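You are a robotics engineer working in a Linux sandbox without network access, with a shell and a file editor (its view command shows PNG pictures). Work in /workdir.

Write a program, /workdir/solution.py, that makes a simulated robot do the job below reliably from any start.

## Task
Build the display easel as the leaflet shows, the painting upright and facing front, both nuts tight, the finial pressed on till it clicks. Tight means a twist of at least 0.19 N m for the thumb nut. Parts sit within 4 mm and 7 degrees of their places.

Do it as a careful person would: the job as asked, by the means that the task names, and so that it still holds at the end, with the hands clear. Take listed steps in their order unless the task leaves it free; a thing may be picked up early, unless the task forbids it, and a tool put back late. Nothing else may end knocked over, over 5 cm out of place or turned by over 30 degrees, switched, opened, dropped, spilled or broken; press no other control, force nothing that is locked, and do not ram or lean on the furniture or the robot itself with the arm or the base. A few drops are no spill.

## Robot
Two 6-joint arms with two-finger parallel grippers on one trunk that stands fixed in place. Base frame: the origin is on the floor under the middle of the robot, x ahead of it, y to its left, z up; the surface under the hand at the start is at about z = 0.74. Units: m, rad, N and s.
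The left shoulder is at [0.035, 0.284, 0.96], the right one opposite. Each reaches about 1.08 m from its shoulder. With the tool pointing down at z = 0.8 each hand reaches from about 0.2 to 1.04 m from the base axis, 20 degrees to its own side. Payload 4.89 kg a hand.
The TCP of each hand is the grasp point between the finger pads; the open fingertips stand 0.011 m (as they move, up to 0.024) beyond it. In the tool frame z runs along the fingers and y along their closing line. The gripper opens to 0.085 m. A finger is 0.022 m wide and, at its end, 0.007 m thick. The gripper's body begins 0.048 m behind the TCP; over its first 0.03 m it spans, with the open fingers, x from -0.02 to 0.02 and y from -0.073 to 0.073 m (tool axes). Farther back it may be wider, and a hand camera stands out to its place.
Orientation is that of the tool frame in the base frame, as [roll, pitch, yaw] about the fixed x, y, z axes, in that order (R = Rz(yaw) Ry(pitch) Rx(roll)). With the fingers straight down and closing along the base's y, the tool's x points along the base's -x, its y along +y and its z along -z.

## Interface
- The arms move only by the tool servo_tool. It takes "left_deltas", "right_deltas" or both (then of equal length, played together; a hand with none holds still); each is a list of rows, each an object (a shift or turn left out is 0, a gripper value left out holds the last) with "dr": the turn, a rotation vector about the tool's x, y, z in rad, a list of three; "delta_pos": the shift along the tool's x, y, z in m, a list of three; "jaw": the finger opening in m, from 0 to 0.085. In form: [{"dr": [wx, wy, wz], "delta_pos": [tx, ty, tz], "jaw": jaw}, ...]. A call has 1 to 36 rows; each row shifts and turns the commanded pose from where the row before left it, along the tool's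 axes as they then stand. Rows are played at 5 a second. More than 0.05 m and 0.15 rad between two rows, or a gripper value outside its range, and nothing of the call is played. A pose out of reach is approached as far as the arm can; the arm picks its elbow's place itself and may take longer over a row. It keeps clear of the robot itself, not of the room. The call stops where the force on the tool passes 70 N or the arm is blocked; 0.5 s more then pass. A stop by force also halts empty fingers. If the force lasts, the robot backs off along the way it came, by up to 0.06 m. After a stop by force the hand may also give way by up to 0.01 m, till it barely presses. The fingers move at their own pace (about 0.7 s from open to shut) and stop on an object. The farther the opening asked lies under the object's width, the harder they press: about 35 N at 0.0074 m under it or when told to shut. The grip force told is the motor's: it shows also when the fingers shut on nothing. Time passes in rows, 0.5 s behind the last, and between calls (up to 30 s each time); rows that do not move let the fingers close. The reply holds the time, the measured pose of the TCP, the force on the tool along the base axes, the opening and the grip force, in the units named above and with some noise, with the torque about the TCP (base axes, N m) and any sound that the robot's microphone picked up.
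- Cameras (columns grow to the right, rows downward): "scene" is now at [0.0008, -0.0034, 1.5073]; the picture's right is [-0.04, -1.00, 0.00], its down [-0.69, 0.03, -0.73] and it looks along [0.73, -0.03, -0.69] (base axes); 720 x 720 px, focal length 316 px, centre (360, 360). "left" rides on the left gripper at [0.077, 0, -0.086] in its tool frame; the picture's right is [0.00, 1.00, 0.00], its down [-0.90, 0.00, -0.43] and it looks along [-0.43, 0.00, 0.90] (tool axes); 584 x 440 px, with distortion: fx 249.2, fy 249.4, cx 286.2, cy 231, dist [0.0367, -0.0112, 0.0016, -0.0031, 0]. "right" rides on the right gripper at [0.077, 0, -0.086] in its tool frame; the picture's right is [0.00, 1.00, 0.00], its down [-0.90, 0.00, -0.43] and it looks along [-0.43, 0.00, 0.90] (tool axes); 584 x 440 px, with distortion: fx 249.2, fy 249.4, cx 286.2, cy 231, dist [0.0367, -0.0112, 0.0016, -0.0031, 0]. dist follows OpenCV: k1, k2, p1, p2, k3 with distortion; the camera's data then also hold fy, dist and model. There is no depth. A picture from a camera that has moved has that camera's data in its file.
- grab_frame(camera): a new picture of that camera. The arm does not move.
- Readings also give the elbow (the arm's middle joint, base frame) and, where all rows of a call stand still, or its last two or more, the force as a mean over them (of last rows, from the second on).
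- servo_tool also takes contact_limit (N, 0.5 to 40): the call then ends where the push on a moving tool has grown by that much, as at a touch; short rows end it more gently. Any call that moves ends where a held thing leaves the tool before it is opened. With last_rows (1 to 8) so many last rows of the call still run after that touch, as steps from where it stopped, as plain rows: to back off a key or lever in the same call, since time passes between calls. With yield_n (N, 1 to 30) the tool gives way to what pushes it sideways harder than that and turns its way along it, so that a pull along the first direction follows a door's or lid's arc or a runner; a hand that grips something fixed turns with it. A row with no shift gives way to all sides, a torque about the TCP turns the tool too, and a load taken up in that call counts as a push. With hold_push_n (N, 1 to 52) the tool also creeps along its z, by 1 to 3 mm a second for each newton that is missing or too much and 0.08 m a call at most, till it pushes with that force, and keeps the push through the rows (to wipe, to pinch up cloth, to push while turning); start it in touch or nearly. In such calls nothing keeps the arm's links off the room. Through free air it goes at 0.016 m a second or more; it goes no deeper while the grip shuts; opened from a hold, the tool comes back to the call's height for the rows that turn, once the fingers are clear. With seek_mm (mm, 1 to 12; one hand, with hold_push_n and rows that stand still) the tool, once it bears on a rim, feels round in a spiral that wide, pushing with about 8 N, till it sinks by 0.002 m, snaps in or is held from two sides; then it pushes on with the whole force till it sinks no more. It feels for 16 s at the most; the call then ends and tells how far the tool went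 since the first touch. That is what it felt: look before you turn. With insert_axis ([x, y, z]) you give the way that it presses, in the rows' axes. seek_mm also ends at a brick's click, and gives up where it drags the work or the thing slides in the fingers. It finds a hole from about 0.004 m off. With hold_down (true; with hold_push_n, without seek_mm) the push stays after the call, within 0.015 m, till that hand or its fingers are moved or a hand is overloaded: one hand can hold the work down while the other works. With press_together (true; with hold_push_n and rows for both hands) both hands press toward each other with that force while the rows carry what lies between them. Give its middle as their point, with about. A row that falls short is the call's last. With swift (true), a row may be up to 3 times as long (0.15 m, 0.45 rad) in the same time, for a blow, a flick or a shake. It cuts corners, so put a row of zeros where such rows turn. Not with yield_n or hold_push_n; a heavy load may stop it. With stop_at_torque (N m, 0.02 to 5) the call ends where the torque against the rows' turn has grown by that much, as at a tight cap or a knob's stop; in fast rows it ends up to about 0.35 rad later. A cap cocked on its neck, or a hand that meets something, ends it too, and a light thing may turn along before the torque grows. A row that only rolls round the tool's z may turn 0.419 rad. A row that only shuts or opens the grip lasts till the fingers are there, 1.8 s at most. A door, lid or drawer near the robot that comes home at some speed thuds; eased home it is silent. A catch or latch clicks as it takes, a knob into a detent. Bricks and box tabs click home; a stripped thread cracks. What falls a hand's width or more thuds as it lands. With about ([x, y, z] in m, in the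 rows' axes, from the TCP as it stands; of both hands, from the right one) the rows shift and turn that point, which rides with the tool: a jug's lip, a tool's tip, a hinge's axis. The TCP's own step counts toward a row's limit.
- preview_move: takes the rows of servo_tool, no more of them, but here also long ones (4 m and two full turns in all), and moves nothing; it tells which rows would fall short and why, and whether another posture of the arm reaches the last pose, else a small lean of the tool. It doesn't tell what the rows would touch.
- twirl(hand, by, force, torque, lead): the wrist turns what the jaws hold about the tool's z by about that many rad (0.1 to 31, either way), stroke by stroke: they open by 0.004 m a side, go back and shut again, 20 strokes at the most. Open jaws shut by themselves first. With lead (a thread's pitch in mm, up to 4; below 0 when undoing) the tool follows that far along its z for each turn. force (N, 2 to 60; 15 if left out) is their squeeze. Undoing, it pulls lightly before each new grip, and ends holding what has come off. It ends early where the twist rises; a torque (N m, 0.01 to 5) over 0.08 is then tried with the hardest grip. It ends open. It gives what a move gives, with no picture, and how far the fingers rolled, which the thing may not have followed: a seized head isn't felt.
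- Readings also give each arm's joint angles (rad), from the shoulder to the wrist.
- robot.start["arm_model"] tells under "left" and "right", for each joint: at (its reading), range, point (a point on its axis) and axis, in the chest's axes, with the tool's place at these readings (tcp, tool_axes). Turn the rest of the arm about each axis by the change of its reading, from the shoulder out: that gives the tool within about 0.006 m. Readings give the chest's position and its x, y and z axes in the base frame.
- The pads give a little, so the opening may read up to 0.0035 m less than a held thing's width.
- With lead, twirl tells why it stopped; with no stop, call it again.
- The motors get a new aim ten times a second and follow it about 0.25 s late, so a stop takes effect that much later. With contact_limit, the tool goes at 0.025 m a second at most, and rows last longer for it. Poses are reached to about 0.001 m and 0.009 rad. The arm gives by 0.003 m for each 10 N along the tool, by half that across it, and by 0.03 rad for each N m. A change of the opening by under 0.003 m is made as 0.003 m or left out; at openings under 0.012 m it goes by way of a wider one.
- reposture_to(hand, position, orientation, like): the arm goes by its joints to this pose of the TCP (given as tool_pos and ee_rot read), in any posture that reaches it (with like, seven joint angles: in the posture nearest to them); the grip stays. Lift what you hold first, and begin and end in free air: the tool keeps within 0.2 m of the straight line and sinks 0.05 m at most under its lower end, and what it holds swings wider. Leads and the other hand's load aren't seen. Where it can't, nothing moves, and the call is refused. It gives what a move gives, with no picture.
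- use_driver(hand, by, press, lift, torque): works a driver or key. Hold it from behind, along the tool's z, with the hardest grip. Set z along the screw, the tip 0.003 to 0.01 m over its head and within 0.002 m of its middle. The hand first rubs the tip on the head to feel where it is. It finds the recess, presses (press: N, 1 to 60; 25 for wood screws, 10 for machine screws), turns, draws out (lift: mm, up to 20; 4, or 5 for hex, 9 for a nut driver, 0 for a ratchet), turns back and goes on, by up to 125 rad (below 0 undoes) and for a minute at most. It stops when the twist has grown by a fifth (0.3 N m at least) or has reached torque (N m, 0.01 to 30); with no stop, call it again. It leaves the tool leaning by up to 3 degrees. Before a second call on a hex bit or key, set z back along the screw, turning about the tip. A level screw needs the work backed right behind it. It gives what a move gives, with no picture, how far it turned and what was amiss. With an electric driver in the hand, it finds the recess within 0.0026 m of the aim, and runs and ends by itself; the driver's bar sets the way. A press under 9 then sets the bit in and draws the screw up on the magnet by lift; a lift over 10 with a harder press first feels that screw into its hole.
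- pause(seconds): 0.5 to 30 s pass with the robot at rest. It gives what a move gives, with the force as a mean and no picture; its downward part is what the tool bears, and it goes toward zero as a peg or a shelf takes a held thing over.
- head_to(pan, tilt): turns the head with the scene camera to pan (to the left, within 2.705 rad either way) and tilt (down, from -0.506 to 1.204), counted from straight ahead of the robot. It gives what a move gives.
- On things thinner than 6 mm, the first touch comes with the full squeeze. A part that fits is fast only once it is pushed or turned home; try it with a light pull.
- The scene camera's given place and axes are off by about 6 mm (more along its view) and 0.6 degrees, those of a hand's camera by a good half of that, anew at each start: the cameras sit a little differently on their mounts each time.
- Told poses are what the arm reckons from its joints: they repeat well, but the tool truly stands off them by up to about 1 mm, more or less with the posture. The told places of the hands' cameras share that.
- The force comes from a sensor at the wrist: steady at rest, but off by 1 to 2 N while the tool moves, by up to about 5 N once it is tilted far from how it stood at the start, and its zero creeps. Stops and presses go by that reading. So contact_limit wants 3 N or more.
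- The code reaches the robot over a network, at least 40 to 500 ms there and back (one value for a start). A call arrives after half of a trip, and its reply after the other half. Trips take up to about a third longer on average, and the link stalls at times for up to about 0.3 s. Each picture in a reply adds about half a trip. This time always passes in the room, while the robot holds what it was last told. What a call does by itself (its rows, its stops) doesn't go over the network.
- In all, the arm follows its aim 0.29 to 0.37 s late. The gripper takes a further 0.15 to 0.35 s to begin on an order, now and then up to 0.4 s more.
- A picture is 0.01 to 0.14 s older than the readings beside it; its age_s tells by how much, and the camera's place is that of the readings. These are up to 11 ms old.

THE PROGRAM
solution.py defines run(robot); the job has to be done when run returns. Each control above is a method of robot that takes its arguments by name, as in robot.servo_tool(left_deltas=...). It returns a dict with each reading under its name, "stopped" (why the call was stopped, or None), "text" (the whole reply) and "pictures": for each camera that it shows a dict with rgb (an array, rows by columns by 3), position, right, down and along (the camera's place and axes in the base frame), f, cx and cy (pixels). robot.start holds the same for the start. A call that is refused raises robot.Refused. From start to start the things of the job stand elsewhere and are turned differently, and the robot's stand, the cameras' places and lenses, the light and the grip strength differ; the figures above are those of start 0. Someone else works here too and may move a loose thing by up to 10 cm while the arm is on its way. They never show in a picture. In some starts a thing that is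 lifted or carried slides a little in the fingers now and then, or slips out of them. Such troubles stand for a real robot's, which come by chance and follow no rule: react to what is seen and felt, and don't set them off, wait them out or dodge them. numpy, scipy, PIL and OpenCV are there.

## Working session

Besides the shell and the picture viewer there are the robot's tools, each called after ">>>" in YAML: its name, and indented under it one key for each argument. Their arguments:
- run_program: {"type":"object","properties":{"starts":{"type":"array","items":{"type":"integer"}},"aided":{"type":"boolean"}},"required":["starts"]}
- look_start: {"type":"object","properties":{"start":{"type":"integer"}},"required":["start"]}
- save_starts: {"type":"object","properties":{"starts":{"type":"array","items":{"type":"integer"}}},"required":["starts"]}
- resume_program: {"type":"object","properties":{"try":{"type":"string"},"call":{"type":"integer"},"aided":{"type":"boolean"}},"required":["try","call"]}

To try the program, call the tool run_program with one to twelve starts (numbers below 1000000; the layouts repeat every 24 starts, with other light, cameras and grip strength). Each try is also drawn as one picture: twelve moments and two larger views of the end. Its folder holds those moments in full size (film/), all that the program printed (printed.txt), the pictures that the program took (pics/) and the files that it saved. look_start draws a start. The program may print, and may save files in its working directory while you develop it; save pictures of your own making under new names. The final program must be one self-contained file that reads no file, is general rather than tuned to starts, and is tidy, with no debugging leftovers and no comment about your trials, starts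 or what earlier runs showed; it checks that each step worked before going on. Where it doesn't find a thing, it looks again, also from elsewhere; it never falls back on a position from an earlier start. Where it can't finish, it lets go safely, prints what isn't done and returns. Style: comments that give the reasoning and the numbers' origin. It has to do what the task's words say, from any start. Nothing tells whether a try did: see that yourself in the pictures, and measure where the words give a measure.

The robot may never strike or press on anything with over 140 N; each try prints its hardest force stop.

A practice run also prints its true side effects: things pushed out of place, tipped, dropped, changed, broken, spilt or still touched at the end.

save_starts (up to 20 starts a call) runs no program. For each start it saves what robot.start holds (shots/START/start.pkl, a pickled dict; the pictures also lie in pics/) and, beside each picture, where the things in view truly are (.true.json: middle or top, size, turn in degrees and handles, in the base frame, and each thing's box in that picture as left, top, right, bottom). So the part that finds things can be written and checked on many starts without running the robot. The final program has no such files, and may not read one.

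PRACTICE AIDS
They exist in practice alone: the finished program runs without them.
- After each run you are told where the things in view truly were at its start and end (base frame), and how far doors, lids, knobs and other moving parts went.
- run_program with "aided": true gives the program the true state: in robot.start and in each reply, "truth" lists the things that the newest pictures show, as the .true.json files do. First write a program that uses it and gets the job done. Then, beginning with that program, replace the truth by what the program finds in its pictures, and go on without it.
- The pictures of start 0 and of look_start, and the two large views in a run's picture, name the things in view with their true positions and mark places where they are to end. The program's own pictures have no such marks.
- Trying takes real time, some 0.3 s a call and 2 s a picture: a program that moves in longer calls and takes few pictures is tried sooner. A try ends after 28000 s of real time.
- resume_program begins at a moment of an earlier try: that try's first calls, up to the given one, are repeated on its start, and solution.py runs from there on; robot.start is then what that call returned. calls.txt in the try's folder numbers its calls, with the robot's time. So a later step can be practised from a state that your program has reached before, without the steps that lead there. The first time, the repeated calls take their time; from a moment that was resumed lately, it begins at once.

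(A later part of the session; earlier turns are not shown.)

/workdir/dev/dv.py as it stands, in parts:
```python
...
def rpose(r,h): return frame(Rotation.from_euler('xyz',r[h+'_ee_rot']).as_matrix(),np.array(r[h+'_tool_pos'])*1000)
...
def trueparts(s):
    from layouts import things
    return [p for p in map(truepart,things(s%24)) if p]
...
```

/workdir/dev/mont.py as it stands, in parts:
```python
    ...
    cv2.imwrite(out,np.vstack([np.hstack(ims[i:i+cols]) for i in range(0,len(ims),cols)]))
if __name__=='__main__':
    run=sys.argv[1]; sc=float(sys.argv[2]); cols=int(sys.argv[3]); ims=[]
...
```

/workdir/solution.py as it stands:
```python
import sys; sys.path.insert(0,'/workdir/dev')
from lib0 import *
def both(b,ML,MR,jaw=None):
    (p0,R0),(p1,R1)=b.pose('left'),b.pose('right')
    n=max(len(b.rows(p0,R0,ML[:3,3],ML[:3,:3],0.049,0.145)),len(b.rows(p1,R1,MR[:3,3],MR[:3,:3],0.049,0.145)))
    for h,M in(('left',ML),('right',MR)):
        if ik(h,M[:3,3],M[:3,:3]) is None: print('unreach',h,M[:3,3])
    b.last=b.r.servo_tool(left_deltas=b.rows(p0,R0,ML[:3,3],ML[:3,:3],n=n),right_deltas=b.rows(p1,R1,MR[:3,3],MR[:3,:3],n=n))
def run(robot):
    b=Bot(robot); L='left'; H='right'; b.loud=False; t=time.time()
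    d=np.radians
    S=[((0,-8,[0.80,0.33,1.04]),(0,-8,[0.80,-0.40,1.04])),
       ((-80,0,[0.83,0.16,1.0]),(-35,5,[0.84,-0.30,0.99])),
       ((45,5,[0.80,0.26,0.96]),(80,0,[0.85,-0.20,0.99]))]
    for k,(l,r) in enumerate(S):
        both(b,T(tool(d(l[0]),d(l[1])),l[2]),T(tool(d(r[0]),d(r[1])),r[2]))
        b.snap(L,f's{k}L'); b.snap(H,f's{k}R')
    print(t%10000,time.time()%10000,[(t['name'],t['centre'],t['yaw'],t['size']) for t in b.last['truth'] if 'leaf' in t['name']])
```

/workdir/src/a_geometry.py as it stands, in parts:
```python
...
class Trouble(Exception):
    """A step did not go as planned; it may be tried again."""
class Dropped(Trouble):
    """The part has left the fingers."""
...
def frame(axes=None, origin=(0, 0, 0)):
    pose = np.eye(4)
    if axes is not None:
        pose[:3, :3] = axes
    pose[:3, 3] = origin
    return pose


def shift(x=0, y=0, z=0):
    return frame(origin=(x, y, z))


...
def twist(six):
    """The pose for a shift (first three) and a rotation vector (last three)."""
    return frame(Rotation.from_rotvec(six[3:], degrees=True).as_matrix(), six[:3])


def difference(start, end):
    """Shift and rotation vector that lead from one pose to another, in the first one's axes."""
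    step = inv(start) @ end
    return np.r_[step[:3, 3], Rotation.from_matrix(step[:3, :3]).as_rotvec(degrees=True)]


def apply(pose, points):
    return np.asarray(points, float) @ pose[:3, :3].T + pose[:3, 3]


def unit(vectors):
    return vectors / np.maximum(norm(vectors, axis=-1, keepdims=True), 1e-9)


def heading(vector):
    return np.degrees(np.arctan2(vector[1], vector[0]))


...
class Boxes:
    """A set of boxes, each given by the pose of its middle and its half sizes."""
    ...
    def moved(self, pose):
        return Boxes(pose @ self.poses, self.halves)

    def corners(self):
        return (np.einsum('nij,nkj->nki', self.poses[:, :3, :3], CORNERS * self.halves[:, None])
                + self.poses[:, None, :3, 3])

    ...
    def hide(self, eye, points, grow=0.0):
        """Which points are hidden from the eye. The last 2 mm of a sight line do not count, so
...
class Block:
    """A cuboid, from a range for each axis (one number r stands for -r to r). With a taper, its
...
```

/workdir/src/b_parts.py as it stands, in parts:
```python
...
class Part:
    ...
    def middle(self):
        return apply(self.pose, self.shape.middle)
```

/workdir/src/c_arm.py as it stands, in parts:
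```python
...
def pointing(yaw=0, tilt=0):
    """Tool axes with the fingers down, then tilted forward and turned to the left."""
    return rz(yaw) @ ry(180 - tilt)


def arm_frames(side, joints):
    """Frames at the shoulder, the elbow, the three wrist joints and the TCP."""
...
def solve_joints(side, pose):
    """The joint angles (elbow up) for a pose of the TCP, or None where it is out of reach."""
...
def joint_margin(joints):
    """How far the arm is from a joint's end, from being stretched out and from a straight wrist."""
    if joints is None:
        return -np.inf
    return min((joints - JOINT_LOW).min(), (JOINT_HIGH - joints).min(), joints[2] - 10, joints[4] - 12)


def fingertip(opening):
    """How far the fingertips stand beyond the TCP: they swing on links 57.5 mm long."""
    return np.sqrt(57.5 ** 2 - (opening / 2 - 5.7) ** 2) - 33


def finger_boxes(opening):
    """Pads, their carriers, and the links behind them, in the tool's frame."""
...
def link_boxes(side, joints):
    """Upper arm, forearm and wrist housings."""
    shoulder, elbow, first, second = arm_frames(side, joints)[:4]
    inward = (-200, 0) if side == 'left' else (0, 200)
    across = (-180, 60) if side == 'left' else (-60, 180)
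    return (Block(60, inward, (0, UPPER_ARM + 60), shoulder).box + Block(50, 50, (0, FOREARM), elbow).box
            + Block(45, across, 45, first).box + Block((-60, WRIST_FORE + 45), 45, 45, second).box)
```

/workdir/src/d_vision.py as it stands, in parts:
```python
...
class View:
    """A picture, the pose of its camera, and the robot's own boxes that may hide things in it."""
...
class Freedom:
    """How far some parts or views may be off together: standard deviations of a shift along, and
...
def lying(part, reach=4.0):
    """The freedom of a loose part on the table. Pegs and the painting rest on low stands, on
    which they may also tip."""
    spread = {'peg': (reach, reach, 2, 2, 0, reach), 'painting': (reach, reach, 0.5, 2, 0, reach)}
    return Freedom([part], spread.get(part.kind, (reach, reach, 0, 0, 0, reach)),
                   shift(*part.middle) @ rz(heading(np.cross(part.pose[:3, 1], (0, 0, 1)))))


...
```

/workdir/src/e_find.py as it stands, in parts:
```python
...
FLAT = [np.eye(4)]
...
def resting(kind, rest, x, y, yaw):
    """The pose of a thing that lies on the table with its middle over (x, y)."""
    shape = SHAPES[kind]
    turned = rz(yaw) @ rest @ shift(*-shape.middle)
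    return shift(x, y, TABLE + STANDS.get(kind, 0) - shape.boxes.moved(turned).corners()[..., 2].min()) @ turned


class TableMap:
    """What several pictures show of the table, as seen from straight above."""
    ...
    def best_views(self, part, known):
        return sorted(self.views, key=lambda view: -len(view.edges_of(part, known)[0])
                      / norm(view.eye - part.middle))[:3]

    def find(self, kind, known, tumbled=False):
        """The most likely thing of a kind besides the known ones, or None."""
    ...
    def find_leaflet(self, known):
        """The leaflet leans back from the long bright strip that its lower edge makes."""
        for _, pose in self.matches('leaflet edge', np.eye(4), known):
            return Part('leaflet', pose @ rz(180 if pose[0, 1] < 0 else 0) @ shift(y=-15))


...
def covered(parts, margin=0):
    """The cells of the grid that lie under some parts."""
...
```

```bash
cd /workdir; cat runs/008_start20/solution.py | head -50; sed -n 1,12p runs/010_start0/calls.txt | cut -c1-200
```

```text
import sys; sys.path.insert(0,'/workdir/dev')
from lib0 import *
def run(robot):
    b=Bot(robot); L='left'; H='right'
    def st():
        show(b,'lighthouse painting'); show(b,'canvas holder')
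    t=truth(b,'lighthouse painting')[0]
    P=T(Rz(np.radians(t['yaw'])),t['centre'][:2]+[0.746])
    b.move(L,[0.6,0.3,1.0],DOWN)
    p,R=look((P@[0.05,0,0.02,1])[:3],0.28,0.9,0.7); print(ik(H,p,R)); b.move(H,p,R); b.snap(H,'holder')
    G=T(tool(np.pi,0),[0.043,0,0.102-0.02+tip(0.017)])
    def lean(th,piv): return T(p=piv)@T(Rx(th))@T(p=-np.array(piv))
    top=[0,0,0.092]
    for th in range(0,50,2):
        M=P@lean(np.radians(th),top)@G; q=ik(H,M[:3,3]+[0,0,0.02],M[:3,:3])
        if q is not None and q[2]>0.2: break
    th0=np.radians(th); print('approach lean',th)
    for th in range(0,50,2):
        M2=P@lean(np.radians(th),[0,-0.01,0])@G; q=ik(H,M2[:3,3]+0.025*-M2[:3,2],M2[:3,:3])
        if q is not None and q[2]>0.2: break
    th1=np.radians(th); print('final lean',th)
    p,R=look((P@[0,0,0.04,1])[:3],0.36,-0.6,0.7); print(ik(L,p,R)); 
    A=P@lean(th0,top)@G
    goM(b,H,T(p=(-0.04,0,0.05))@A,jaw=0.06)
    b.move(L,p,R)
    goM(b,H,T(p=(-0.005,0,0.02))@A)
    goM(b,H,A,contact_limit=5); b.snap(L,'a'); st()
    b.jaw(H,0.036); b.snap(L,'b'); st()
    mid=T(rv(Rot.from_matrix(M2[:3,:3]@A[:3,:3].T).as_rotvec()/2)@A[:3,:3],(A[:3,3]+M2[:3,3])/2)
    goM(b,H,mid,contact_limit=8); b.snap(L,'c'); st()
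    goM(b,H,M2,contact_limit=8); b.snap(L,'d'); st()
    if b.last['stopped']: return
    b.jaw(H,0.0); b.snap(L,'e'); b.snap(H,'eH'); st()
    goM(b,H,M2@T(p=(0,0,-0.012)),step=0.004); b.snap(L,'f'); st()
    goM(b,H,M2@T(p=(0,0,-0.03)),step=0.004); b.snap(L,'g'); st()
    goM(b,H,T(p=(-0.1,0,0.03))@M2@T(p=(0,0,-0.03))); b.snap(L,'h'); st()
1 2.6 s servo_tool
2 4.0 s servo_tool
3 6.3 s servo_tool
4 10.5 s servo_tool
5 11.8 s servo_tool
6 13.5 s servo_tool
7 14.9 s servo_tool
8 15.1 s grab_frame
9 19.4 s servo_tool
10 19.6 s grab_frame
11 21.1 s servo_tool
12 22.7 s servo_tool
```

```bash
cd /workdir/src && python3 - <<'E'
s=open('e_find.py').read()
s=s.replace("""            return Part('leaflet', pose @ rz(180 if pose[0, 1] < 0 else 0) @ shift(y=-15))
""","""            if pose[0, 1] > 0.7:        # it faces the robot
                return Part('leaflet', pose @ shift(y=-15))
        return None
""")
open('e_find.py','w').write(s)
E
cat > f_motion.py <<'E'


# ------------------------------------------------------------------------------------------------
# Moving
# ------------------------------------------------------------------------------------------------

TABLE_BOX = Block((560, 1500), 900, (600, TABLE)).box
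CAMERA_IN_TOOL = shift(77, 0, -86) @ ry(-25.5) @ rz(90)
ROW_SHIFT, ROW_TURN, ROWS_PER_CALL = 48, 8.3, 36       # just inside servo_tool's limits


class Arm:
    def __init__(self, side):
        self.side, self.sign = side, 1 if side == 'left' else -1
        self.home = shift(560, self.sign * 400, 1020) @ pointing()
        self.pose = self.opening = self.force = self.torque = None
        self.part = self.in_hand = None     # what it holds, and that part's pose in the tool's frame

    def boxes(self):
        joints = solve_joints(self.side, self.pose)
        hand = (finger_boxes(self.opening) + HAND_BODY).moved(self.pose)
        return hand if joints is None else hand + link_boxes(self.side, joints)

    def clearance(self, pose, opening, obstacles):
        """Room round the arm at a pose. The body and the links are modelled more roughly than the
        fingers, so they are given more."""
        joints = solve_joints(self.side, pose)
        if joint_margin(joints) < 0:
            return -np.inf
        return min(finger_boxes(opening).moved(pose).gap(obstacles), HAND_BODY.moved(pose).gap(obstacles) - 1,
                   link_boxes(self.side, joints).gap(obstacles) - 10)

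    def tool_for(self, pose):
        """Where the TCP has to be for the held part to be at a pose."""
        return pose @ inv(self.in_hand)


def boxes_of(parts):
    return sum((part.boxes for part in parts), Boxes())


def eased(count):
    """Fractions of a move that starts and ends softly."""
    return (1 - np.cos(np.linspace(0, np.pi, count + 1)[1:])) / 2


class Rig:
    """The robot, and what is known to stand round it."""

    def __init__(self, robot):
        self.robot = robot
        self.left, self.right = self.arms = Arm('left'), Arm('right')
        self.mounts = {camera: np.eye(4) for camera in ('left', 'right', 'scene')}
        self.things = []
        self.read(robot.start)

    def other(self, arm):
        return self.right if arm is self.left else self.left

    def read(self, reply):
        for arm in self.arms:
            axes = Rotation.from_euler('xyz', reply[f'{arm.side}_ee_rot']).as_matrix()
            arm.pose = frame(axes, 1000 * np.array(reply[f'{arm.side}_tool_pos']))
            arm.opening = 1000 * reply[f'{arm.side}_grip_width']
            arm.force = np.array(reply[f'{arm.side}_wrist_force'])
            arm.torque = np.array(reply[f'{arm.side}_ft_torque'])
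            if arm.part:
                arm.part.pose = arm.pose @ arm.in_hand
        return reply

    def view(self, camera, picture=None):
        picture = picture or self.robot.grab_frame(camera=camera)['pictures'][camera]
        return View(camera, picture, self.mounts[camera], self.left.boxes() + self.right.boxes())

    def obstacles(self, without=()):
        return TABLE_BOX + boxes_of(thing for thing in self.things if thing not in without)

    def play(self, arm, poses, opening=None, **options):
        """Runs the TCP through some poses, one a row. Tells whether it got through unstopped.

        The rows start from the measured pose, so that each move also makes up for the last one's
        shortfall."""
        steps = [difference(a, b) for a, b in zip([arm.pose, *poses], poses)]
        rows = [{'delta_pos': (step[:3] / 1000).tolist(), 'dr': np.radians(step[3:]).tolist()} for step in steps]
        if opening is not None:
            rows[0]['jaw'] = float(np.clip(opening, 0, FULL_OPEN)) / 1000
        for first in range(0, len(rows), ROWS_PER_CALL):
            reply = self.read(self.robot.servo_tool(
                **{f'{arm.side}_deltas': rows[first:first + ROWS_PER_CALL]}, **options))
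            self.check_hold(arm, reply)
            if reply['stopped']:
                return False
        return True

    def check_hold(self, arm, reply):
        if arm.part and ('left the tool' in (reply['stopped'] or '') or arm.opening < 2):
            part, arm.part = arm.part, None
            raise Dropped(part)

    def slide(self, arm, goal, speed=100, **options):
        """Moves in a straight line at about some mm a second."""
        step = difference(arm.pose, goal)
        count = int(max(norm(step[:3]) / (speed / 5), norm(step[3:]) / min(ROW_TURN, speed / 15))) + 1
        return self.play(arm, [arm.pose @ twist(step * (k + 1) / count) for k in range(count)], **options)

    def settle(self, arm, goal):
        """Comes to a pose closely: the joints' friction leaves up to a millimetre each time."""
        self.slide(arm, goal, speed=50)
        point = apply(arm.in_hand, (0, 0, 0)) if arm.part else np.zeros(3)
        for _ in range(3):
            if norm(apply(arm.pose, point) - apply(goal, point)) < 0.3:
                break
            self.slide(arm, goal, speed=50)

    def set_jaws(self, arm, opening):
        self.read(self.robot.servo_tool(**{f'{arm.side}_deltas': [{'jaw': min(opening, FULL_OPEN) / 1000}]}))

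    def route(self, arm, goal, opening):
        """Rows' poses for a free move with room to spare, or None. The joints move evenly; where
        the direct way is blocked, the hand rises first, comes down last, or goes by its home."""
        obstacles = self.obstacles([arm.part]) + self.other(arm).boxes()
        opening = max(opening, arm.opening)

        def room(pose):
            load = arm.part.shape.boxes.moved(pose @ arm.in_hand).gap(obstacles) if arm.part else np.inf
            return min(load, arm.clearance(pose, opening, obstacles))

        def raised(pose, height):
            lifted = (shift(-back * height, 0, height) @ pose for back in (0, 0.5, 1, 2))
            return next((p for p in lifted if joint_margin(solve_joints(arm.side, p)) > 3), pose)

        def fits(pose):
            # The ends may lie close to things; away from them, 15 mm of room are asked for.
            return room(pose) >= min(15, *(free - 1 + 0.1 * norm(pose[:3, 3] - end[:3, 3]) for end, free in ends))

        ends = [(pose, room(pose)) for pose in (arm.pose, goal)]
        heights = sorted(itertools.product((0, 50, 120, 220), repeat=2), key=sum)
        for by_home, (first, last) in itertools.product((False, True), heights):
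            stops = [arm.pose, raised(arm.pose, first), *[arm.home][:by_home], raised(goal, last), goal]
            legs = [self._leg(arm, a, b) for a, b in zip(stops, stops[1:]) if not np.allclose(a, b)]
            if None not in legs and all(map(fits, itertools.chain(*legs))):
                return [*itertools.chain(*legs), goal]
        return None

    @staticmethod
    def _leg(arm, start, end):
        first, last = solve_joints(arm.side, start), solve_joints(arm.side, end)
        if first is None or last is None:
            return None
        pace = 0.75 if arm.part else 1      # loads are carried more slowly
        count = 2
        while True:
            poses = [arm_frames(arm.side, first + (last - first) * f)[-1] for f in eased(count)]
            steps = np.array([difference(a, b) for a, b in zip([start, *poses], poses)])
            excess = max(norm(steps[:, :3], axis=1).max() / ROW_SHIFT, norm(steps[:, 3:], axis=1).max() / ROW_TURN)
            if excess <= pace:
                return poses
            count = int(count * excess / pace) + 1

    def travel(self, arm, goal, opening=None):
        for park_other in (False, True):
            if park_other and not self.other(arm).part:
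                self.park(self.other(arm))
            poses = self.route(arm, goal, opening or 0)
            if poses:
                if not self.play(arm, poses, opening):
                    raise Trouble(f'the {arm.side} arm was stopped on its way')
                return
        raise Trouble(f'no free way for the {arm.side} arm')

    def park(self, arm):
        if norm(difference(arm.pose, arm.home)) > 20:
            poses = self.route(arm, arm.home, 0)
            if not poses or not self.play(arm, poses):
                raise Trouble(f'the {arm.side} arm could not get back')

    def aim(self, arm, point, azimuth, elevation, distance=180):
        """Points an empty hand's camera at a point, as nearly as it can from the given direction
        (azimuth 0 looks away from the robot, 90 to its left). Returns the view, or None."""
        others = self.obstacles() + self.other(arm).boxes()
        changes = sorted(itertools.product(range(-40, 41, 10), range(-10, 41, 10), (0, 30, 70, 130)),
                         key=lambda change: abs(change[0]) + abs(change[1]) + change[2] / 3)
        for turn, rise, back in changes:
            # The point is put 5 degrees off the camera's axis, on the side away from the fingers.
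            camera = pointing(azimuth + turn, 69.5 - elevation - rise) @ CAMERA_IN_TOOL
            pose = shift(*point) @ camera @ rx(-5) @ shift(z=-distance - back) @ rx(5) @ inv(CAMERA_IN_TOOL)
            if (joint_margin(solve_joints(arm.side, pose)) > 3 and arm.clearance(pose, FULL_OPEN, others) > 15
                    and not self.other(arm).boxes().hide(apply(pose, CAMERA_IN_TOOL[:3, 3]), np.array([point]), 5)):
                poses = self.route(arm, pose, FULL_OPEN)
                if poses and self.play(arm, poses, FULL_OPEN):
                    return self.view(arm.side)
        return None
E
cat > g_grasp.py <<'E'


# ------------------------------------------------------------------------------------------------
# Choosing grasps
# ------------------------------------------------------------------------------------------------

@dataclass
class Hold:
    """A place on a part at which the jaws can close."""
    point: tuple                # midway between the pads, in the part's frame
    width: float
    reach: float                # how far the pads' lowest corner goes below the point
    across: float = 90          # direction of closing, as a heading in the part's frame
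    tilt: float = 0             # the best tilt of the tool when picking up
    tilts: range = range(-60, 61, 10)
    slack: float = 7            # room on each side when open
    cost: float = 0

    @property
    def opening(self):
        return self.width + 2 * self.slack


# The pads stay 1.5 mm above the table. Ledge, painting and rail are held 43 mm from the middle,
# so that the hand passes between the mast and an upright.
POST_HOLDS = [Hold((0, 0, z), 20, 5.5, 0, tilt=-12, tilts=range(-42, 61, 6), cost=abs(z - 148) / 30)
              for z in (148, 170, 120)]
HOLDS = {
    # One finger's corner dips into the middle socket, the other finger takes the back face.
    'base': [Hold((0, 53.7, BASE_TOP), 42.7, 9, tilt=35, tilts=(-65, -50, -35, 35, 50, 65), slack=3.4)],
    'upright': POST_HOLDS,
    'mast': POST_HOLDS,
    'peg': [Hold((0, -46, 0), 16, 7, 0, tilt=30, tilts=range(-60, 61, 10))],
    'ledge': [Hold((x, -39.7, 18), 6.5, 5, slack=4) for x in (43, -43)]
             + [Hold((x, -25.2, 10), 35.5, 7, cost=3) for x in (43, -43)],
    'clamp': [Hold((0, -26, 16), 52, 9, 0, tilt=10), Hold((0, -4, 16), 42, 9, 0, tilt=30, cost=1)],
    'rail': [Hold((x, 0, 6), 30, 4.5) for x in (43, -43)],
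    'nut': [Hold((0, 0, 7), 25.5, 5, across) for across in range(0, 180, 45)],
    'finial': [Hold((0, 0, 18), 25, 8, across) for across in range(0, 180, 45)],
    'painting': [Hold((x, 0, 91), 16, 10, tilts=range(-20, 21, 10), slack=8) for x in (43, -43)],
}
HALF_TURN = [np.eye(4), rz(180)]
ANY_TURN = [rz(angle) for angle in range(0, 180, 30)]
ALIKE = {'upright': HALF_TURN, 'mast': HALF_TURN, 'rail': HALF_TURN, 'nut': ANY_TURN, 'finial': ANY_TURN}


@dataclass
class Grasp:
    arm: Arm
    hold: Hold
    alike: np.ndarray           # the turn of the part into itself under which the hold is meant
    in_hand: np.ndarray
    lean: float                 # how far the part is tipped toward the robot before the jaws shut
    cost: float

    def tool(self, pose):
        return pose @ self.alike @ inv(self.in_hand)


def tool_on(hold, pose, flip, tilt):
    """The tool's pose for a hold, such that the pads' overlap is centred on the hold's point."""
    closing = (pose @ rz(hold.across))[:3, 0]
    if abs(closing[2]) > 0.5:
        return None
    sine, cosine = abs(np.sin(np.radians(tilt))), np.cos(np.radians(tilt))
    # Level with the point, a line crosses the pad: from its low side to its end or its other side.
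    width = min(2 * PAD_HALF, hold.reach / max(sine, 1e-6))
    depth = (hold.reach - width * sine / 2) / cosine
    axes = pointing(heading(closing) - 90 + flip, tilt)
    return shift(*apply(pose, hold.point)) @ axes @ shift(
        -np.sign(tilt) * (PAD_HALF - width / 2), 0, depth - fingertip(hold.width))


def standoff(tool, distance=35):
    """The pose from which a grasp is approached: back along the fingers, and up."""
    return shift(z=0.6 * distance) @ tool @ shift(z=-distance)


def tipped(pose, lean):
    """The painting's pose when tipped forward about its lower edge."""
    return pose @ shift(y=-10) @ rx(lean) @ shift(y=10)


def strain(arm, *tools):
    """A cost for poses near the arm's limits or with the wrist wound up; infinite beyond them."""
    cost = 0
    for tool in tools:
        joints = solve_joints(arm.side, tool)
        if joint_margin(joints) < 2:
            return np.inf
        cost += max(0, 15 - joint_margin(joints)) / 10 + (joints[5] / 130) ** 2
    return cost / len(tools)


def grasps_at(arms, kind, pose):
    """All grasps within reach on a part at a pose, whatever may be in their way."""
    for arm, alike, hold, flip in itertools.product(arms, ALIKE.get(kind, FLAT), HOLDS[kind], (0, 180)):
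        for tilt, lean in itertools.product(hold.tilts, (0, 8, 15, 22) if kind == 'painting' else (0,)):
            tool = tool_on(hold, pose @ alike, flip, tilt)
            if tool is not None:
                grasp = Grasp(arm, hold, alike, inv(tool) @ pose @ alike, lean,
                              hold.cost + abs(tilt - hold.tilt) / 12 + lean / 10 + 3 * arms.index(arm))
                tool = grasp.tool(tipped(pose, lean))
                grasp.cost += strain(arm, tool, standoff(tool))
                if np.isfinite(grasp.cost):
                    yield grasp


def has_room(grasp, kind, tools, obstacles):
    """Whether the open hand is clear of some obstacles at some poses, and of the part it takes."""
    if kind != 'base':      # whose grasp reaches into a socket
        hand = finger_boxes(grasp.hold.opening) + HAND_BODY
        if SHAPES[kind].boxes.moved(grasp.in_hand).gap(hand) < 0.5:
            return False
    return all(grasp.arm.clearance(tool, grasp.hold.opening, obstacles) > 1 for tool in tools)


def best_grasp(grasps, kind, pose, around, goals, around_goals):
    """The cheapest of some grasps that can take a part at a pose and bring it to each of some others."""
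    def total(grasp):
        tools = [goal @ inv(grasp.in_hand) for goal in goals]
        return grasp.cost + (strain(grasp.arm, *tools) if goals else 0), tools

    for (cost, tools), grasp in sorted(((total(grasp), grasp) for grasp in grasps), key=lambda item: item[0][0]):
        if not np.isfinite(cost):
            break
        tool = grasp.tool(tipped(pose, grasp.lean))
        if has_room(grasp, kind, [tool, standoff(tool)], around) and has_room(grasp, kind, tools, around_goals):
            return grasp
    return None
E
```

```text
(no output)
```

```bash
cd /workdir/src && python3 - <<'E'
s=open('g_grasp.py').read()
s=s.replace('''    def tool(self, pose):
        return pose @ self.alike @ inv(self.in_hand)
''','''    def approach(self, pose):
        """The tool's pose when the fingers first stand round the part."""
        leaning = shift(z=92) @ rx(1.45 * self.lean) @ shift(z=-92)     # about the painting's top
        return pose @ leaning @ self.alike @ inv(self.in_hand)

    def tool(self, pose):
        """The tool's pose when the jaws shut."""
        leaning = shift(y=-10) @ rx(self.lean) @ shift(y=10)            # about its lower edge
        return pose @ leaning @ self.alike @ inv(self.in_hand)

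    def picking(self, pose):
        return [standoff(self.approach(pose)), self.approach(pose), self.tool(pose)]
''')
a=s.index("def tipped("); b=s.index("def strain(")
s=s[:a]+s[b:]
s=s.replace('''                tool = grasp.tool(tipped(pose, lean))
                grasp.cost += strain(arm, tool, standoff(tool))
''','''                grasp.cost += strain(arm, *grasp.picking(pose))
''')
s=s.replace('''        tool = grasp.tool(tipped(pose, grasp.lean))
        if has_room(grasp, kind, [tool, standoff(tool)], around) and''','''        if has_room(grasp, kind, grasp.picking(pose), around) and''')
s=s.replace("    lean: float                 # how far the part is tipped toward the robot before the jaws shut",
"    lean: float                 # a far painting is tipped toward the robot before the jaws shut")
open('g_grasp.py','w').write(s)
E
cat > h_table.py <<'E'


# ------------------------------------------------------------------------------------------------
# Work on the table: finding things, picking them up, and making room
# ------------------------------------------------------------------------------------------------

WOODEN = ['base', 'ledge', 'rail', 'upright', 'upright', 'mast']
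SMALL = ['clamp', 'painting', 'peg', 'peg', 'finial', 'nut', 'nut']
SURE = 0.42     # the agreement is 0.5 to 0.8 for a thing rightly placed, and mostly under 0.35 if not

# Where the hands look at the table from: x, y to the hand's own side, z, yaw toward that side,
# tilt. The first three cover what is in reach, with turns that show how each camera is mounted.
LOOKOUTS = [(800, 360, 1040, 0, -8), (840, 180, 1000, -80, 0), (830, 290, 980, 40, 5),
            (880, 330, 1000, 0, 20), (700, 480, 1000, 60, 0), (680, 200, 1000, -30, -5)]


class Bench:
    """The loose parts on the table."""

    def __init__(self, rig):
        self.rig = rig
        self.loose = []
        self.free = None        # grid cells on which something may be set down
        self.reserved = Boxes()

    def look_round(self, arms, lookouts):
        for arm in arms:
            for x, y, z, yaw, tilt in lookouts:
                for rise in (0, 70):
                    pose = shift(x - rise, arm.sign * (y + rise), z + rise) @ pointing(arm.sign * yaw, tilt)
                    if arm.clearance(pose, FULL_OPEN, self.rig.obstacles()) > 20:
                        self.rig.travel(arm, pose, FULL_OPEN)
                        yield self.rig.view(arm.side)
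                        break
            self.rig.park(arm)

    def survey(self):
        rig = self.rig
        views = [rig.view(camera, picture) for camera, picture in rig.robot.start['pictures'].items()]
        views += self.look_round(rig.arms, LOOKOUTS[:3])
        self.calibrate(views)
        missing = self.identify(views, WOODEN + SMALL)
        if missing:
            views += [*self.look_round(rig.arms, LOOKOUTS[3:]), rig.view('scene')]
            missing = self.identify(views, missing, tumbled=True)
        if missing:
            raise Trouble('not found: ' + ', '.join(missing))
        self.add_stands(views)
        bare = TableMap(views).bare | covered(self.loose, margin=15)
        self.free = cv2.morphologyEx(bare.astype(np.uint8), cv2.MORPH_CLOSE, np.ones((7, 7), np.uint8)) > 0

    def calibrate(self, views):
        """The cameras sit some mm off their told places. Seen from several sides, the long wooden
        parts tell by how much."""
        table, parts = TableMap(views), []
        for kind in WOODEN:
            parts += filter(None, [table.find(kind, parts)])
        groups = {camera: [view for view in views if view.camera == camera] for camera in self.rig.mounts}
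        before = {camera: group[0].pose for camera, group in groups.items()}
        mounts = [Freedom(group, np.array((2.5, 2.5, 4, 0.3, 0.3, 0.3)) * (2 if camera == 'scene' else 1))
                  for camera, group in groups.items()]
        Fit(views, parts, mounts + [lying(part, 2) for part in parts])
        for camera, group in groups.items():
            self.rig.mounts[camera] = inv(before[camera]) @ group[0].pose

    def identify(self, views, kinds, tumbled=False):
        """Adds the things of some kinds that the views show; returns the kinds that they don't."""
        things, missing = self.rig.things, []
        table = TableMap(views, [thing for thing in things if thing.middle[2] > TABLE + 40])
        for kind in kinds:
            if kind == 'clamp' and not any(thing.kind == 'leaflet' for thing in things):
                things += filter(None, [table.find_leaflet(things)])    # whose drawings could mislead
            part = table.find(kind, things, tumbled)
            if part and Fit(table.best_views(part, things), [part], [lying(part, 1)], things).agreement(part) > SURE:
                things.append(part)
                self.loose.append(part)
            else:
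                missing.append(kind)
        return missing

    def add_stands(self, views):
        """The painting's holder and the pegs' rest lie under them, and have to stay where they are."""
        painting, = self.of_kind('painting')
        if painting.pose[0, 1] < 0:
            painting.pose = painting.pose @ rz(180)
        guesses = {'holder': [painting.pose],
                   'rest': [peg.pose @ shift(x, -22) for peg in self.of_kind('peg') for x in (-24, 24)]}
        for kind, poses in guesses.items():
            stands = [Part(kind, shift(*pose[:2, 3], TABLE) @ rz(heading(pose[:, 0]))) for pose in poses]
            self.rig.things.append(max(stands, key=lambda stand: Fit(
                views, [stand], [lying(stand, 1)], self.rig.things).agreement(stand)))

    def of_kind(self, kind):
        return [part for part in self.loose if part.kind == kind]

    def search(self, part):
        """Looks for a part that is not where it was, from more and more places."""
        rig = self.rig
        arms = rig.arms if part.middle[1] > 0 else rig.arms[::-1]
        rig.things.remove(part)
        self.loose.remove(part)
        views = []
        for lookouts, arm in itertools.product((LOOKOUTS[:3], LOOKOUTS[3:]), arms):
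            views += self.look_round([arm], lookouts)
            if not self.identify(views + [rig.view('scene')], [part.kind], tumbled=True):
                return self.loose[-1]
        raise Trouble(f'the {part.kind} is nowhere to be seen')

    def still_there(self, part, view):
        """Measures a part afresh in a close view. Parts that look much alike end for end are tried
        both ways round."""
        turns = [np.eye(4)] + ([rx(180)] if part.kind in ('mast', 'upright') else [])
        trials = [Part(part.kind, part.pose @ shift(*part.shape.middle) @ turn @ shift(*-part.shape.middle))
                  for turn in turns]
        others = [thing for thing in self.rig.things if thing is not part]
        merits = [Fit([view], [trial], [lying(trial, 3)], others).agreement(trial) for trial in trials]
        if merits[0] > max(SURE, max(merits) - 0.05):
            part.pose = trials[0].pose
            return True
        return False

    def pick(self, part, grasp):
        rig, arm, hold = self.rig, grasp.arm, grasp.hold
        rig.travel(arm, grasp.picking(part.pose)[0], hold.opening + 1.3 * grasp.lean)
        if not self.still_there(part, rig.view(arm.side)):
            raise Dropped(part)
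        approach, tool = grasp.picking(part.pose)[1:]
        rig.slide(arm, standoff(approach, 14))
        if not self.still_there(part, rig.view(arm.side)):
            rig.slide(arm, standoff(approach))
            raise Dropped(part)
        approach, tool = grasp.picking(part.pose)[1:]
        rig.slide(arm, standoff(approach, 14))
        rig.slide(arm, approach, 20, contact_limit=12)
        if norm(difference(arm.pose, approach)[:3]) > 3:
            rig.slide(arm, standoff(approach))
            raise Trouble(f'the fingers met something beside the {part.kind}')
        if grasp.lean:
            rig.set_jaws(arm, hold.opening + 4)
            rig.slide(arm, tool, 25, contact_limit=10)
        rig.set_jaws(arm, 0)
        if not -6 < arm.opening - hold.width < 3:
            rig.set_jaws(arm, hold.opening)
            rig.slide(arm, standoff(arm.pose))
            raise Trouble(f'the jaws did not close on the {part.kind} as they should')
        arm.part, arm.in_hand = part, grasp.in_hand
        rig.slide(arm, shift(*25 * (tool @ grasp.in_hand)[:3, 2] if grasp.lean else (0, 0, 20)) @ arm.pose, 50)

    def let_go(self, arm, hold):
        arm.part = None
        self.rig.set_jaws(arm, hold.opening)

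    def set_down(self, grasp, pose):
        rig, arm = self.rig, grasp.arm
        part, tool = arm.part, arm.tool_for(pose)
        rig.travel(arm, shift(z=20) @ tool)
        rig.slide(arm, shift(z=-2 - STANDS.get(part.kind, 0)) @ tool, 15, contact_limit=10 if part.kind == 'base' else 5)
        self.let_go(arm, grasp.hold)
        rig.slide(arm, standoff(arm.pose))

    def spots(self, part):
        """Free poses on the table for a part: near at hand and facing the robot first."""
        others = boxes_of(thing for thing in self.rig.things if thing is not part) + self.reserved
        places = itertools.product(range(640, 900, 25), range(-550, 551, 25), range(-180, 180, 30))
        for x, y, turn in sorted(places, key=lambda p: abs(p[0] - 720) / 2 + abs(p[1] - part.middle[1]) / 2 + abs(p[2])):
            placed = Part(part.kind, resting(part.kind, RESTS.get(part.kind, FLAT)[0], x, y, turn - 90))
            if placed.boxes.gap(others) > 28 and self.free[covered([placed], margin=12)].all():
                yield placed.pose

    def shift_to(self, part, poses):
        """Moves a part to the first of some poses to which a hand can bring it."""
        arms = self.rig.arms if part.middle[1] > 0 else self.rig.arms[::-1]
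        around = self.rig.obstacles([part])
        grasps = [grasp for grasp in grasps_at(arms, part.kind, part.pose)
                  if has_room(grasp, part.kind, grasp.picking(part.pose), around)]
        for pose in poses if grasps else ():
            grasp = best_grasp(grasps, part.kind, part.pose, around, [pose, shift(z=40) @ pose], around)
            if grasp:
                self.pick(part, grasp)
                self.set_down(grasp, pose)
                return
        raise Trouble(f'no way to move the {part.kind}')
E
cat > i_build.py <<'E'


# ------------------------------------------------------------------------------------------------
# Building
# ------------------------------------------------------------------------------------------------

@dataclass
class Step:
    name: str
    kind: str
    side: str           # the hand that does it best
    seat: np.ndarray    # the part's place, in the base's frame
    entry: np.ndarray   # from there to where it first meets the easel
    looks: tuple        # azimuth and elevation of the other hand's views, for that hand on the right


def on_post(x, z):
    return shift(x, POST_Y, SOCKET_FLOOR + z)


PEG_TOP = PEG_HOLE + 5.5
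PAINTING_ON_LEDGE = shift(0, -27.3, 10) @ rx(-7)
CLAMP_Z = PEG_TOP + 103
RAIL_TOP = SHOULDER + 12
DOWN_LOOKS = ((50, 40), (120, 40))
STEPS = [
    # From left to right, so that no post hides the next socket from the right hand's camera.
    Step('left upright', 'upright', 'left', on_post(-POST_X, 0), shift(z=24), DOWN_LOOKS),
    Step('mast', 'mast', 'left', on_post(0, 0), shift(z=24), DOWN_LOOKS),
    Step('right upright', 'upright', 'left', on_post(POST_X, 0), shift(z=24), DOWN_LOOKS),
    Step('right peg', 'peg', 'right', on_post(POST_X, PEG_HOLE) @ shift(y=-7), shift(y=-17.5), ((65, 20),)),
    Step('left peg', 'peg', 'right', on_post(-POST_X, PEG_HOLE) @ shift(y=-7), shift(y=-17.5), ((65, 20),)),
    Step('ledge', 'ledge', 'right', on_post(0, PEG_TOP), shift(z=PIN_TIP - PEG_TOP), ((20, 15), (110, 15))),
    Step('painting', 'painting', 'right', on_post(0, PEG_TOP) @ PAINTING_ON_LEDGE, shift(z=14), ((80, 25),)),
    Step('clamp', 'clamp', 'right', on_post(0, CLAMP_Z), shift(z=PIN_TIP - CLAMP_Z), ((60, 15), (120, 15))),
    Step('rail', 'rail', 'right', on_post(0, SHOULDER), shift(z=PIN_TIP - SHOULDER), ((20, 15), (110, 15))),
    Step('left nut', 'nut', 'left', on_post(-POST_X, RAIL_TOP), shift(z=STUD_TIP - RAIL_TOP), ((30, 15), (120, 15))),
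    Step('right nut', 'nut', 'left', on_post(POST_X, RAIL_TOP), shift(z=STUD_TIP - RAIL_TOP), ((30, 15), (120, 15))),
    Step('finial', 'finial', 'left', on_post(0, MAST_TOP), shift(z=PIN_TIP - MAST_TOP), ((30, 15), (120, 15))),
]
SITE = np.array([725, 0])       # both hands reach down onto all three posts of a base that stands here


class Builder:
    def __init__(self, robot):
        self.rig = Rig(robot)
        self.bench = Bench(self.rig)
        self.base = self.site = None
        self.built = {}

    # -- Planning --------------------------------------------------------------------------------

    def choose_site(self):
        """Where the base shall stand, facing the robot, with the fewest parts in its way."""
        bench, base = self.bench, self.bench.of_kind('base')[0]
        fixed = [thing for thing in self.rig.things if thing not in bench.loose or thing.kind in STANDS]

        def cost(pose):
            placed = Part('base', pose)
            if placed.boxes.gap(boxes_of(fixed)) < 30 or not bench.free[covered([placed], margin=12)].all():
                return np.inf
            in_the_way = sum(placed.boxes.gap(part.boxes) < 18 for part in bench.loose if part is not base)
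            return in_the_way + (((pose[:2, 3] - SITE) / 55) ** 2).sum()

        self.site = min((shift(*SITE + (x, y), TABLE) @ rz(-90) for x in range(-30, 61, 10)
                         for y in range(-80, 81, 10)), key=cost)
        bench.reserved = Part('base', self.site).boxes

    def direct_grasp(self, step, part, pose):
        """A grasp that takes a part from a pose straight to its seat, on the easel as it will then be."""
        site = self.base.pose if self.base else self.site
        earlier = [Part('base', site)] + [self.built.get(done.name) or Part(done.kind, site @ done.seat)
                                          for done in STEPS[:STEPS.index(step)]]
        around = boxes_of(earlier) + self.rig.obstacles(
            [part, *self.built.values(), self.base, *self.bench.of_kind('base')])
        seat = site @ step.seat
        way = [seat @ twist(difference(np.eye(4), step.entry) * f) for f in np.linspace(0, 1, 6)]
        way.append(self.hover(step, seat, 25))
        arms = sorted(self.rig.arms, key=lambda arm: arm.side != step.side)
        return best_grasp(grasps_at(arms, part.kind, pose), part.kind, pose, around, way, around)

    @staticmethod
    def hover(step, seat, gap):
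        return seat @ step.entry @ shift(*gap * unit(step.entry[:3, 3]))

    def make_handy(self, step, part):
        self.bench.shift_to(part, (pose for pose in self.bench.spots(part) if self.direct_grasp(step, part, pose)))

    def clear_site(self):
        """Moves aside what lies where the base shall stand, and fetches what would later be out of reach."""
        for part in list(self.bench.loose):
            steps = [step for step in STEPS if step.kind == part.kind]
            if steps and (part.boxes.gap(self.bench.reserved) < 18 or not self.direct_grasp(steps[-1], part, part.pose)):
                self.make_handy(steps[-1], part)

    def place_base(self):
        base, = self.bench.of_kind('base')
        off = difference(self.site, base.pose)
        if norm(off[:2]) > 10 or abs(off[5]) > 4:
            self.bench.shift_to(base, [self.site])
        self.bench.loose.remove(base)
        self.base = base

    # -- Measuring -------------------------------------------------------------------------------

    def measure(self, views, arm=None, looseness=1.0):
        """Fits the easel, and the part that an arm holds, to some views."""
        parts = [self.base, *self.built.values()]
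        freedoms = [Freedom(parts, np.array((2, 2, 0.2, 0.03, 0.03, 0.8)) * looseness, self.base.pose)]
        freedoms += [Freedom([view], (0.6, 0.6, 0.6, 0.1, 0.1, 0.1)) for view in views]
        if arm:
            # The pads centre a part and square it up; along them it can slide and turn.
            freedoms.append(Freedom([arm.part], np.array((3, 0.7, 3, 1, 3, 1)) * looseness, arm.pose))
        for part in self.built.values():
            if part.kind in ('upright', 'mast'):        # they rock in their sockets
                freedoms.append(Freedom([part], (0.2, 0.2, 0.2, 1, 1, 0.7), part.pose @ shift(z=12)))
            else:
                freedoms.append(Freedom([part], (1.2, 1.2, 1, 1.5, 1, 1), part.pose @ shift(*part.shape.middle)))
        fit = Fit(views, parts + [arm.part] * bool(arm) if arm else parts, freedoms, self.rig.things)
        if arm:
            arm.in_hand = inv(arm.pose) @ arm.part.pose
        return fit

    def seat(self, step):
        """A step's place on the easel as it stands: most parts go by the post that carries them."""
        nominal = self.base.pose @ step.seat
        if step.kind in ('upright', 'mast'):
            return nominal
        if step.kind == 'painting':
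            return self.built['ledge'].pose @ PAINTING_ON_LEDGE
        post = next(post for post in STEPS[:3] if post.seat[0, 3] == step.seat[0, 3])
        return self.built[post.name].pose @ inv(post.seat) @ step.seat

    def line_up(self, step, arm):
        """Brings the held part to just short of where it meets the easel, checked by both cameras."""
        rig, eye, part = self.rig, self.rig.other(arm), arm.part
        rig.travel(arm, arm.tool_for(self.hover(step, self.seat(step), 22)))
        point = self.hover(step, self.seat(step), 8)[:3, 3]
        views = [rig.view(arm.side)]
        views += filter(None, (rig.aim(eye, point, -eye.sign * azimuth, elevation) for azimuth, elevation in step.looks))
        fit = self.measure(views, arm)
        if len(views) < 2 or fit.agreement(part) < 0.3:
            raise Trouble(f'could not make out how the {step.name} is held')
        for _ in range(4):
            rig.settle(arm, arm.tool_for(self.hover(step, self.seat(step), 5)))
            self.measure([rig.view(arm.side), rig.view(eye.side)], arm, 0.3)
            off = difference(self.hover(step, self.seat(step), 5), part.pose)
            if norm(off[:3]) < 0.6 and norm(off[3:]) < 0.7:
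                break

    # -- Putting in ------------------------------------------------------------------------------

    def push(self, arm, goal, force, speed=12):
        """Moves the held part toward a pose until it meets something; returns how far short it stays."""
        self.rig.slide(arm, arm.tool_for(goal), speed, contact_limit=force)
        return norm(difference(arm.part.pose, goal)[:3])

    def insert(self, step, arm):
        seat = self.seat(step)
        beyond = seat @ shift(*-2 * unit(step.entry[:3, 3]))
        if step.entry[2, 3] > 50:
            self.push(arm, self.hover(step, seat, -30), 6)
            short = self.push(arm, beyond, 6, 25)
        else:
            short = self.push(arm, beyond, 8)
        return short < 4.5

    def install(self, step):
        rig, bench = self.rig, self.bench
        options = [(self.direct_grasp(step, part, part.pose), part) for part in bench.of_kind(step.kind)]
        grasp, part = min(options, key=lambda option: option[0].cost if option[0] else np.inf)
        if not grasp:
            self.make_handy(step, part)
            grasp = self.direct_grasp(step, part, part.pose)
        arm = grasp.arm
        bench.pick(part, grasp)
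        for _ in range(3):
            self.line_up(step, arm)
            if self.insert(step, arm):
                break
            rig.slide(arm, arm.tool_for(self.hover(step, self.seat(step), 22)), 30)
        else:
            raise Trouble(f'the {step.name} would not go in')
        bench.let_go(arm, grasp.hold)
        bench.loose.remove(part)
        self.built[step.name] = part
        rig.slide(arm, arm.pose @ shift(z=-45), 60)
        self.measure([rig.view(arm.side), rig.view(rig.other(arm).side)])
        rig.park(rig.other(arm))
E
cat > ../dev/mock.py <<'E'
from dv import *
class Mock:
    class Refused(Exception): pass
    def __init__(s,seed):
        s.start=pickle.load(open(f'/workdir/shots/{seed}/start.pkl','rb')); s.P={h:rpose(s.start,h) for h in('left','right')}; s.w={'left':85.,'right':85.}; s.t=0; s.width=None
    def reply(s):
        r={'stopped':None}
        for h in s.P:
            r[h+'_tool_pos']=s.P[h][:3,3]/1000; r[h+'_ee_rot']=Rotation.from_matrix(s.P[h][:3,:3]).as_euler('xyz'); r[h+'_grip_width']=s.w[h]/1000; r[h+'_wrist_force']=r[h+'_ft_torque']=np.zeros(3)
        return r
    def servo_tool(s,left_deltas=(),right_deltas=(),**k):
        for h,rows in(('left',left_deltas),('right',right_deltas)):
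            for r in rows:
                d=np.r_[np.array(r.get('delta_pos',[0,0,0]))*1000,np.degrees(r.get('dr',[0,0,0]))]
                assert norm(d[:3])<=50 and norm(d[3:])<=8.59,d
                s.P[h]=s.P[h]@twist(d); s.t+=0.2
                if 'jaw' in r: s.w[h]=r['jaw']*1000 or s.width
        s.t+=0.7
        return s.reply()
def true_scene(seed):
    P=[p for p in trueparts(seed) if p.kind not in('holder','rest')]
    pa=[p for p in P if p.kind=='painting'][0]; pg=[p for p in P if p.kind=='peg']; m=(pg[0].pose+pg[1].pose)/2
    for p in P:
        if p.kind not in STANDS: p.pose[2,3]+=TABLE-p.boxes.corners()[...,2].min()
    F=[Part('holder',shift(*pa.pose[:2,3],740)@rz(heading(pa.pose[:,0]))),Part('rest',shift(*(m@shift(y=-22))[:2,3],740)@rz(heading(m[:,0])))]
    return P,F
if __name__=='__main__':
  for seed in map(int,sys.argv[1:]):
    t=time.time(); R=Mock(seed); b=Builder(R); P,F=true_scene(seed); b.rig.things=P+F; b.bench.loose=list(P); b.bench.free=(GRID_X>600)&(abs(GRID_Y)<600)
    log=[]
    class FF:
        def agreement(s,p): return 1
    b.rig.view=lambda c,picture=None: 1; b.bench.still_there=lambda p,v: True; b.measure=lambda *a,**k: FF()
    pick=b.bench.pick
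    def pk(part,g):
        R.width=g.hold.width; T=g.tool(part.pose); tilt=np.degrees(np.arcsin(T[2,0]*-1))
        log.append(f"{part.kind[:3]}{'' if b.base else '*'}:{g.arm.side[0]}{[h is g.hold for h in HOLDS[part.kind]].index(True)},{heading(T[:,1])-90:.0f},{tilt:.0f}"+(f',l{g.lean}' if g.lean else '')); pick(part,g)
    b.bench.pick=pk
    aim=b.rig.aim
    def am(arm,pt,az,el,*a):
        v=aim(arm,pt,az,el,*a); c=apply(arm.pose,CAMERA_IN_TOOL[:3,3]); d=pt-c; e=(heading(d)-az,np.degrees(np.arcsin(-d[2]/norm(d)))-el,norm(d)-180)
        if v is None: log.append('NOAIM')
        elif abs(e[0])+abs(e[1])+e[2]/3>25: log.append('(%.0f,%.0f,%.0f)'%e)
        return v
    b.rig.aim=am
    try:
        list(b.bench.look_round(b.rig.arms,LOOKOUTS[:3]))
        b.choose_site(); b.clear_site(); b.place_base()
        for st in STEPS: b.install(st)
    except Trouble as e: log.append('!!!! '+str(e))
    print(seed,b.site[:2,3],' '.join(log),f'sim {R.t:.0f} cpu {time.time()-t:.0f}',flush=True)
E
cd ../dev; export OMP_NUM_THREADS=1 OPENBLAS_NUM_THREADS=1; timeout 500 python3 mock.py 0 1 2 & timeout 500 python3 mock.py 3 4 5 > o2.txt; wait; cat o2.txt
```

```text
0 [725. -20.] bas*:r0,13,35 upr:l0,4,-12 NOAIM NOAIM !!!! could not make out how the left upright is held sim 71 cpu 66
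1 [725.   0.] upr*:l0,5,0 upr*:l0,1,6 !!!! no way to move the clamp sim 64 cpu 3
2 [705. -10.] upr*:l0,11,12 rai*:r1,88,0 bas*:r0,-25,35 upr:l0,1,-6 (0,-14,114) (0,-14,114) mas:l0,-1,-12 (0,-14,114) (0,-14,114) !!!! no way to move the upright sim 173 cpu 10
3 [725.   0.] upr*:l0,-3,0 upr*:l0,-7,6 mas*:l0,5,0 bas*:r0,60,35 !!!! no way to move the upright sim 102 cpu 7
4 [705. -50.] bas*:r0,20,35 upr:l0,-8,-12 (0,-14,114) (-0,-14,114) mas:l1,2,-12 (0,-14,114) (0,-14,114) upr:l0,2,-6 (0,-14,114) (0,-14,114) peg:r0,-38,30 (-0,-14,114) peg:r0,-38,30 !!!! no free way for the right arm sim 219 cpu 10
5 [725. -10.] upr*:l0,3,-12 cla*:r0,-192,10 bas*:r0,-48,35 upr:l0,2,-6 (0,-14,114) (-0,-14,114) mas:l1,1,0 (0,-14,114) (-0,-14,114) !!!! no way to move the upright sim 180 cpu 11/workdir/src/f_motion.py:88: UserWarning: Gimbal lock detected. Setting third angle to zero since it is not possible to uniquely determine all angles.
  reply = self.read(self.robot.servo_tool(
/workdir/src/f_motion.py:116: UserWarning: Gimbal lock detected. Setting third angle to zero since it is not possible to uniquely determine all angles.
  self.read(self.robot.servo_tool(**{f'{arm.side}_deltas': [{'jaw': min(opening, FULL_OPEN) / 1000}]}))
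```

```bash
cd /workdir/src && python3 - <<'E'
s=open('f_motion.py').read()
s=s.replace('''            camera = pointing(azimuth + turn, 69.5 - elevation - rise) @ CAMERA_IN_TOOL
            pose = shift(*point) @ camera @ rx(-5) @ shift(z=-distance - back) @ rx(5) @ inv(CAMERA_IN_TOOL)
            if (joint_margin(solve_joints(arm.side, pose)) > 3 and arm.clearance(pose, FULL_OPEN, others) > 15
                    and not self.other(arm).boxes().hide(apply(pose, CAMERA_IN_TOOL[:3, 3]), np.array([point]), 5)):
''','''            eye = point - (distance + back) * (rz(azimuth + turn) @ ry(elevation + rise))[:3, 0]
            pose = shift(*eye) @ pointing(azimuth + turn, 69.5 - elevation - rise) @ shift(*-CAMERA_IN_TOOL[:3, 3])
            if (joint_margin(solve_joints(arm.side, pose)) > 3 and arm.clearance(pose, FULL_OPEN, others) > 15
                    and not self.other(arm).boxes().hide(eye, np.array([point]), 5)):
''')
open('f_motion.py','w').write(s)
E
cd ../dev; sed -i '1a import warnings; warnings.filterwarnings("ignore")' mock.py; cat > t8.py <<'E'
from mock import *
site=shift(725,0,740)@rz(-90); arm=Arm('left')
for st in STEPS[:3]:
  for tilt in (-30,-12,0,12,24):
    for hold in POST_HOLDS[:2]:
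      pose=resting('upright',rx(-90),800,200,-90); T=tool_on(hold,pose,0,tilt); G=inv(T)@pose
      M=site@st.seat@inv(G); q=solve_joints('left',M)
      obs=TABLE_BOX+Part('base',site).boxes+boxes_of(Part(d.kind,site@d.seat) for d in STEPS[:STEPS.index(st)])
      if hold is POST_HOLDS[0]: print(st.name,tilt,q.round(),round(joint_margin(q)),round(finger_boxes(34).moved(M).gap(obs)),round(HAND_BODY.moved(M).gap(obs)),round(link_boxes('left',q).gap(obs)))
E
python3 t8.py
```

```text
left upright -30 [ 22.  81.  71. 274. 109. 168.] -1 60 7 -118
left upright -12 [ 24.  70.  87. 260. 113. 175.] 0 60 45 -49
left upright 0 [  24.   62.   95.  247.  114. -180.] -5 60 60 11
left upright 12 [  24.   54.  101.  232.  113. -175.] 0 60 60 51
left upright 24 [  23.   47.  104.  215.  111. -170.] 5 60 60 60
mast -30 [ 30.  85.  57. 266. 116. 164.] 7 28 7 -116
mast -12 [ 31.  74.  75. 253. 121. 173.] 2 28 45 -50
mast 0 [  31.   66.   84.  240.  121. -180.] -5 28 60 9
mast 12 [  31.   58.   91.  225.  121. -173.] 2 28 58 48
mast 24 [  31.   50.   94.  208.  118. -166.] 9 28 50 60
right upright -30 [ 36.  93.  36. 255. 121. 160.] 15 28 7 -115
right upright -12 [ 38.  79.  59. 244. 127. 171.] 4 28 45 -50
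right upright 0 [  38.   71.   70.  231.  128. -180.] -5 28 60 6
right upright 12 [  38.   62.   78.  216.  127. -171.] 4 28 58 39
right upright 24 [  37.   55.   82.  199.  123. -163.] 12 28 50 60
```

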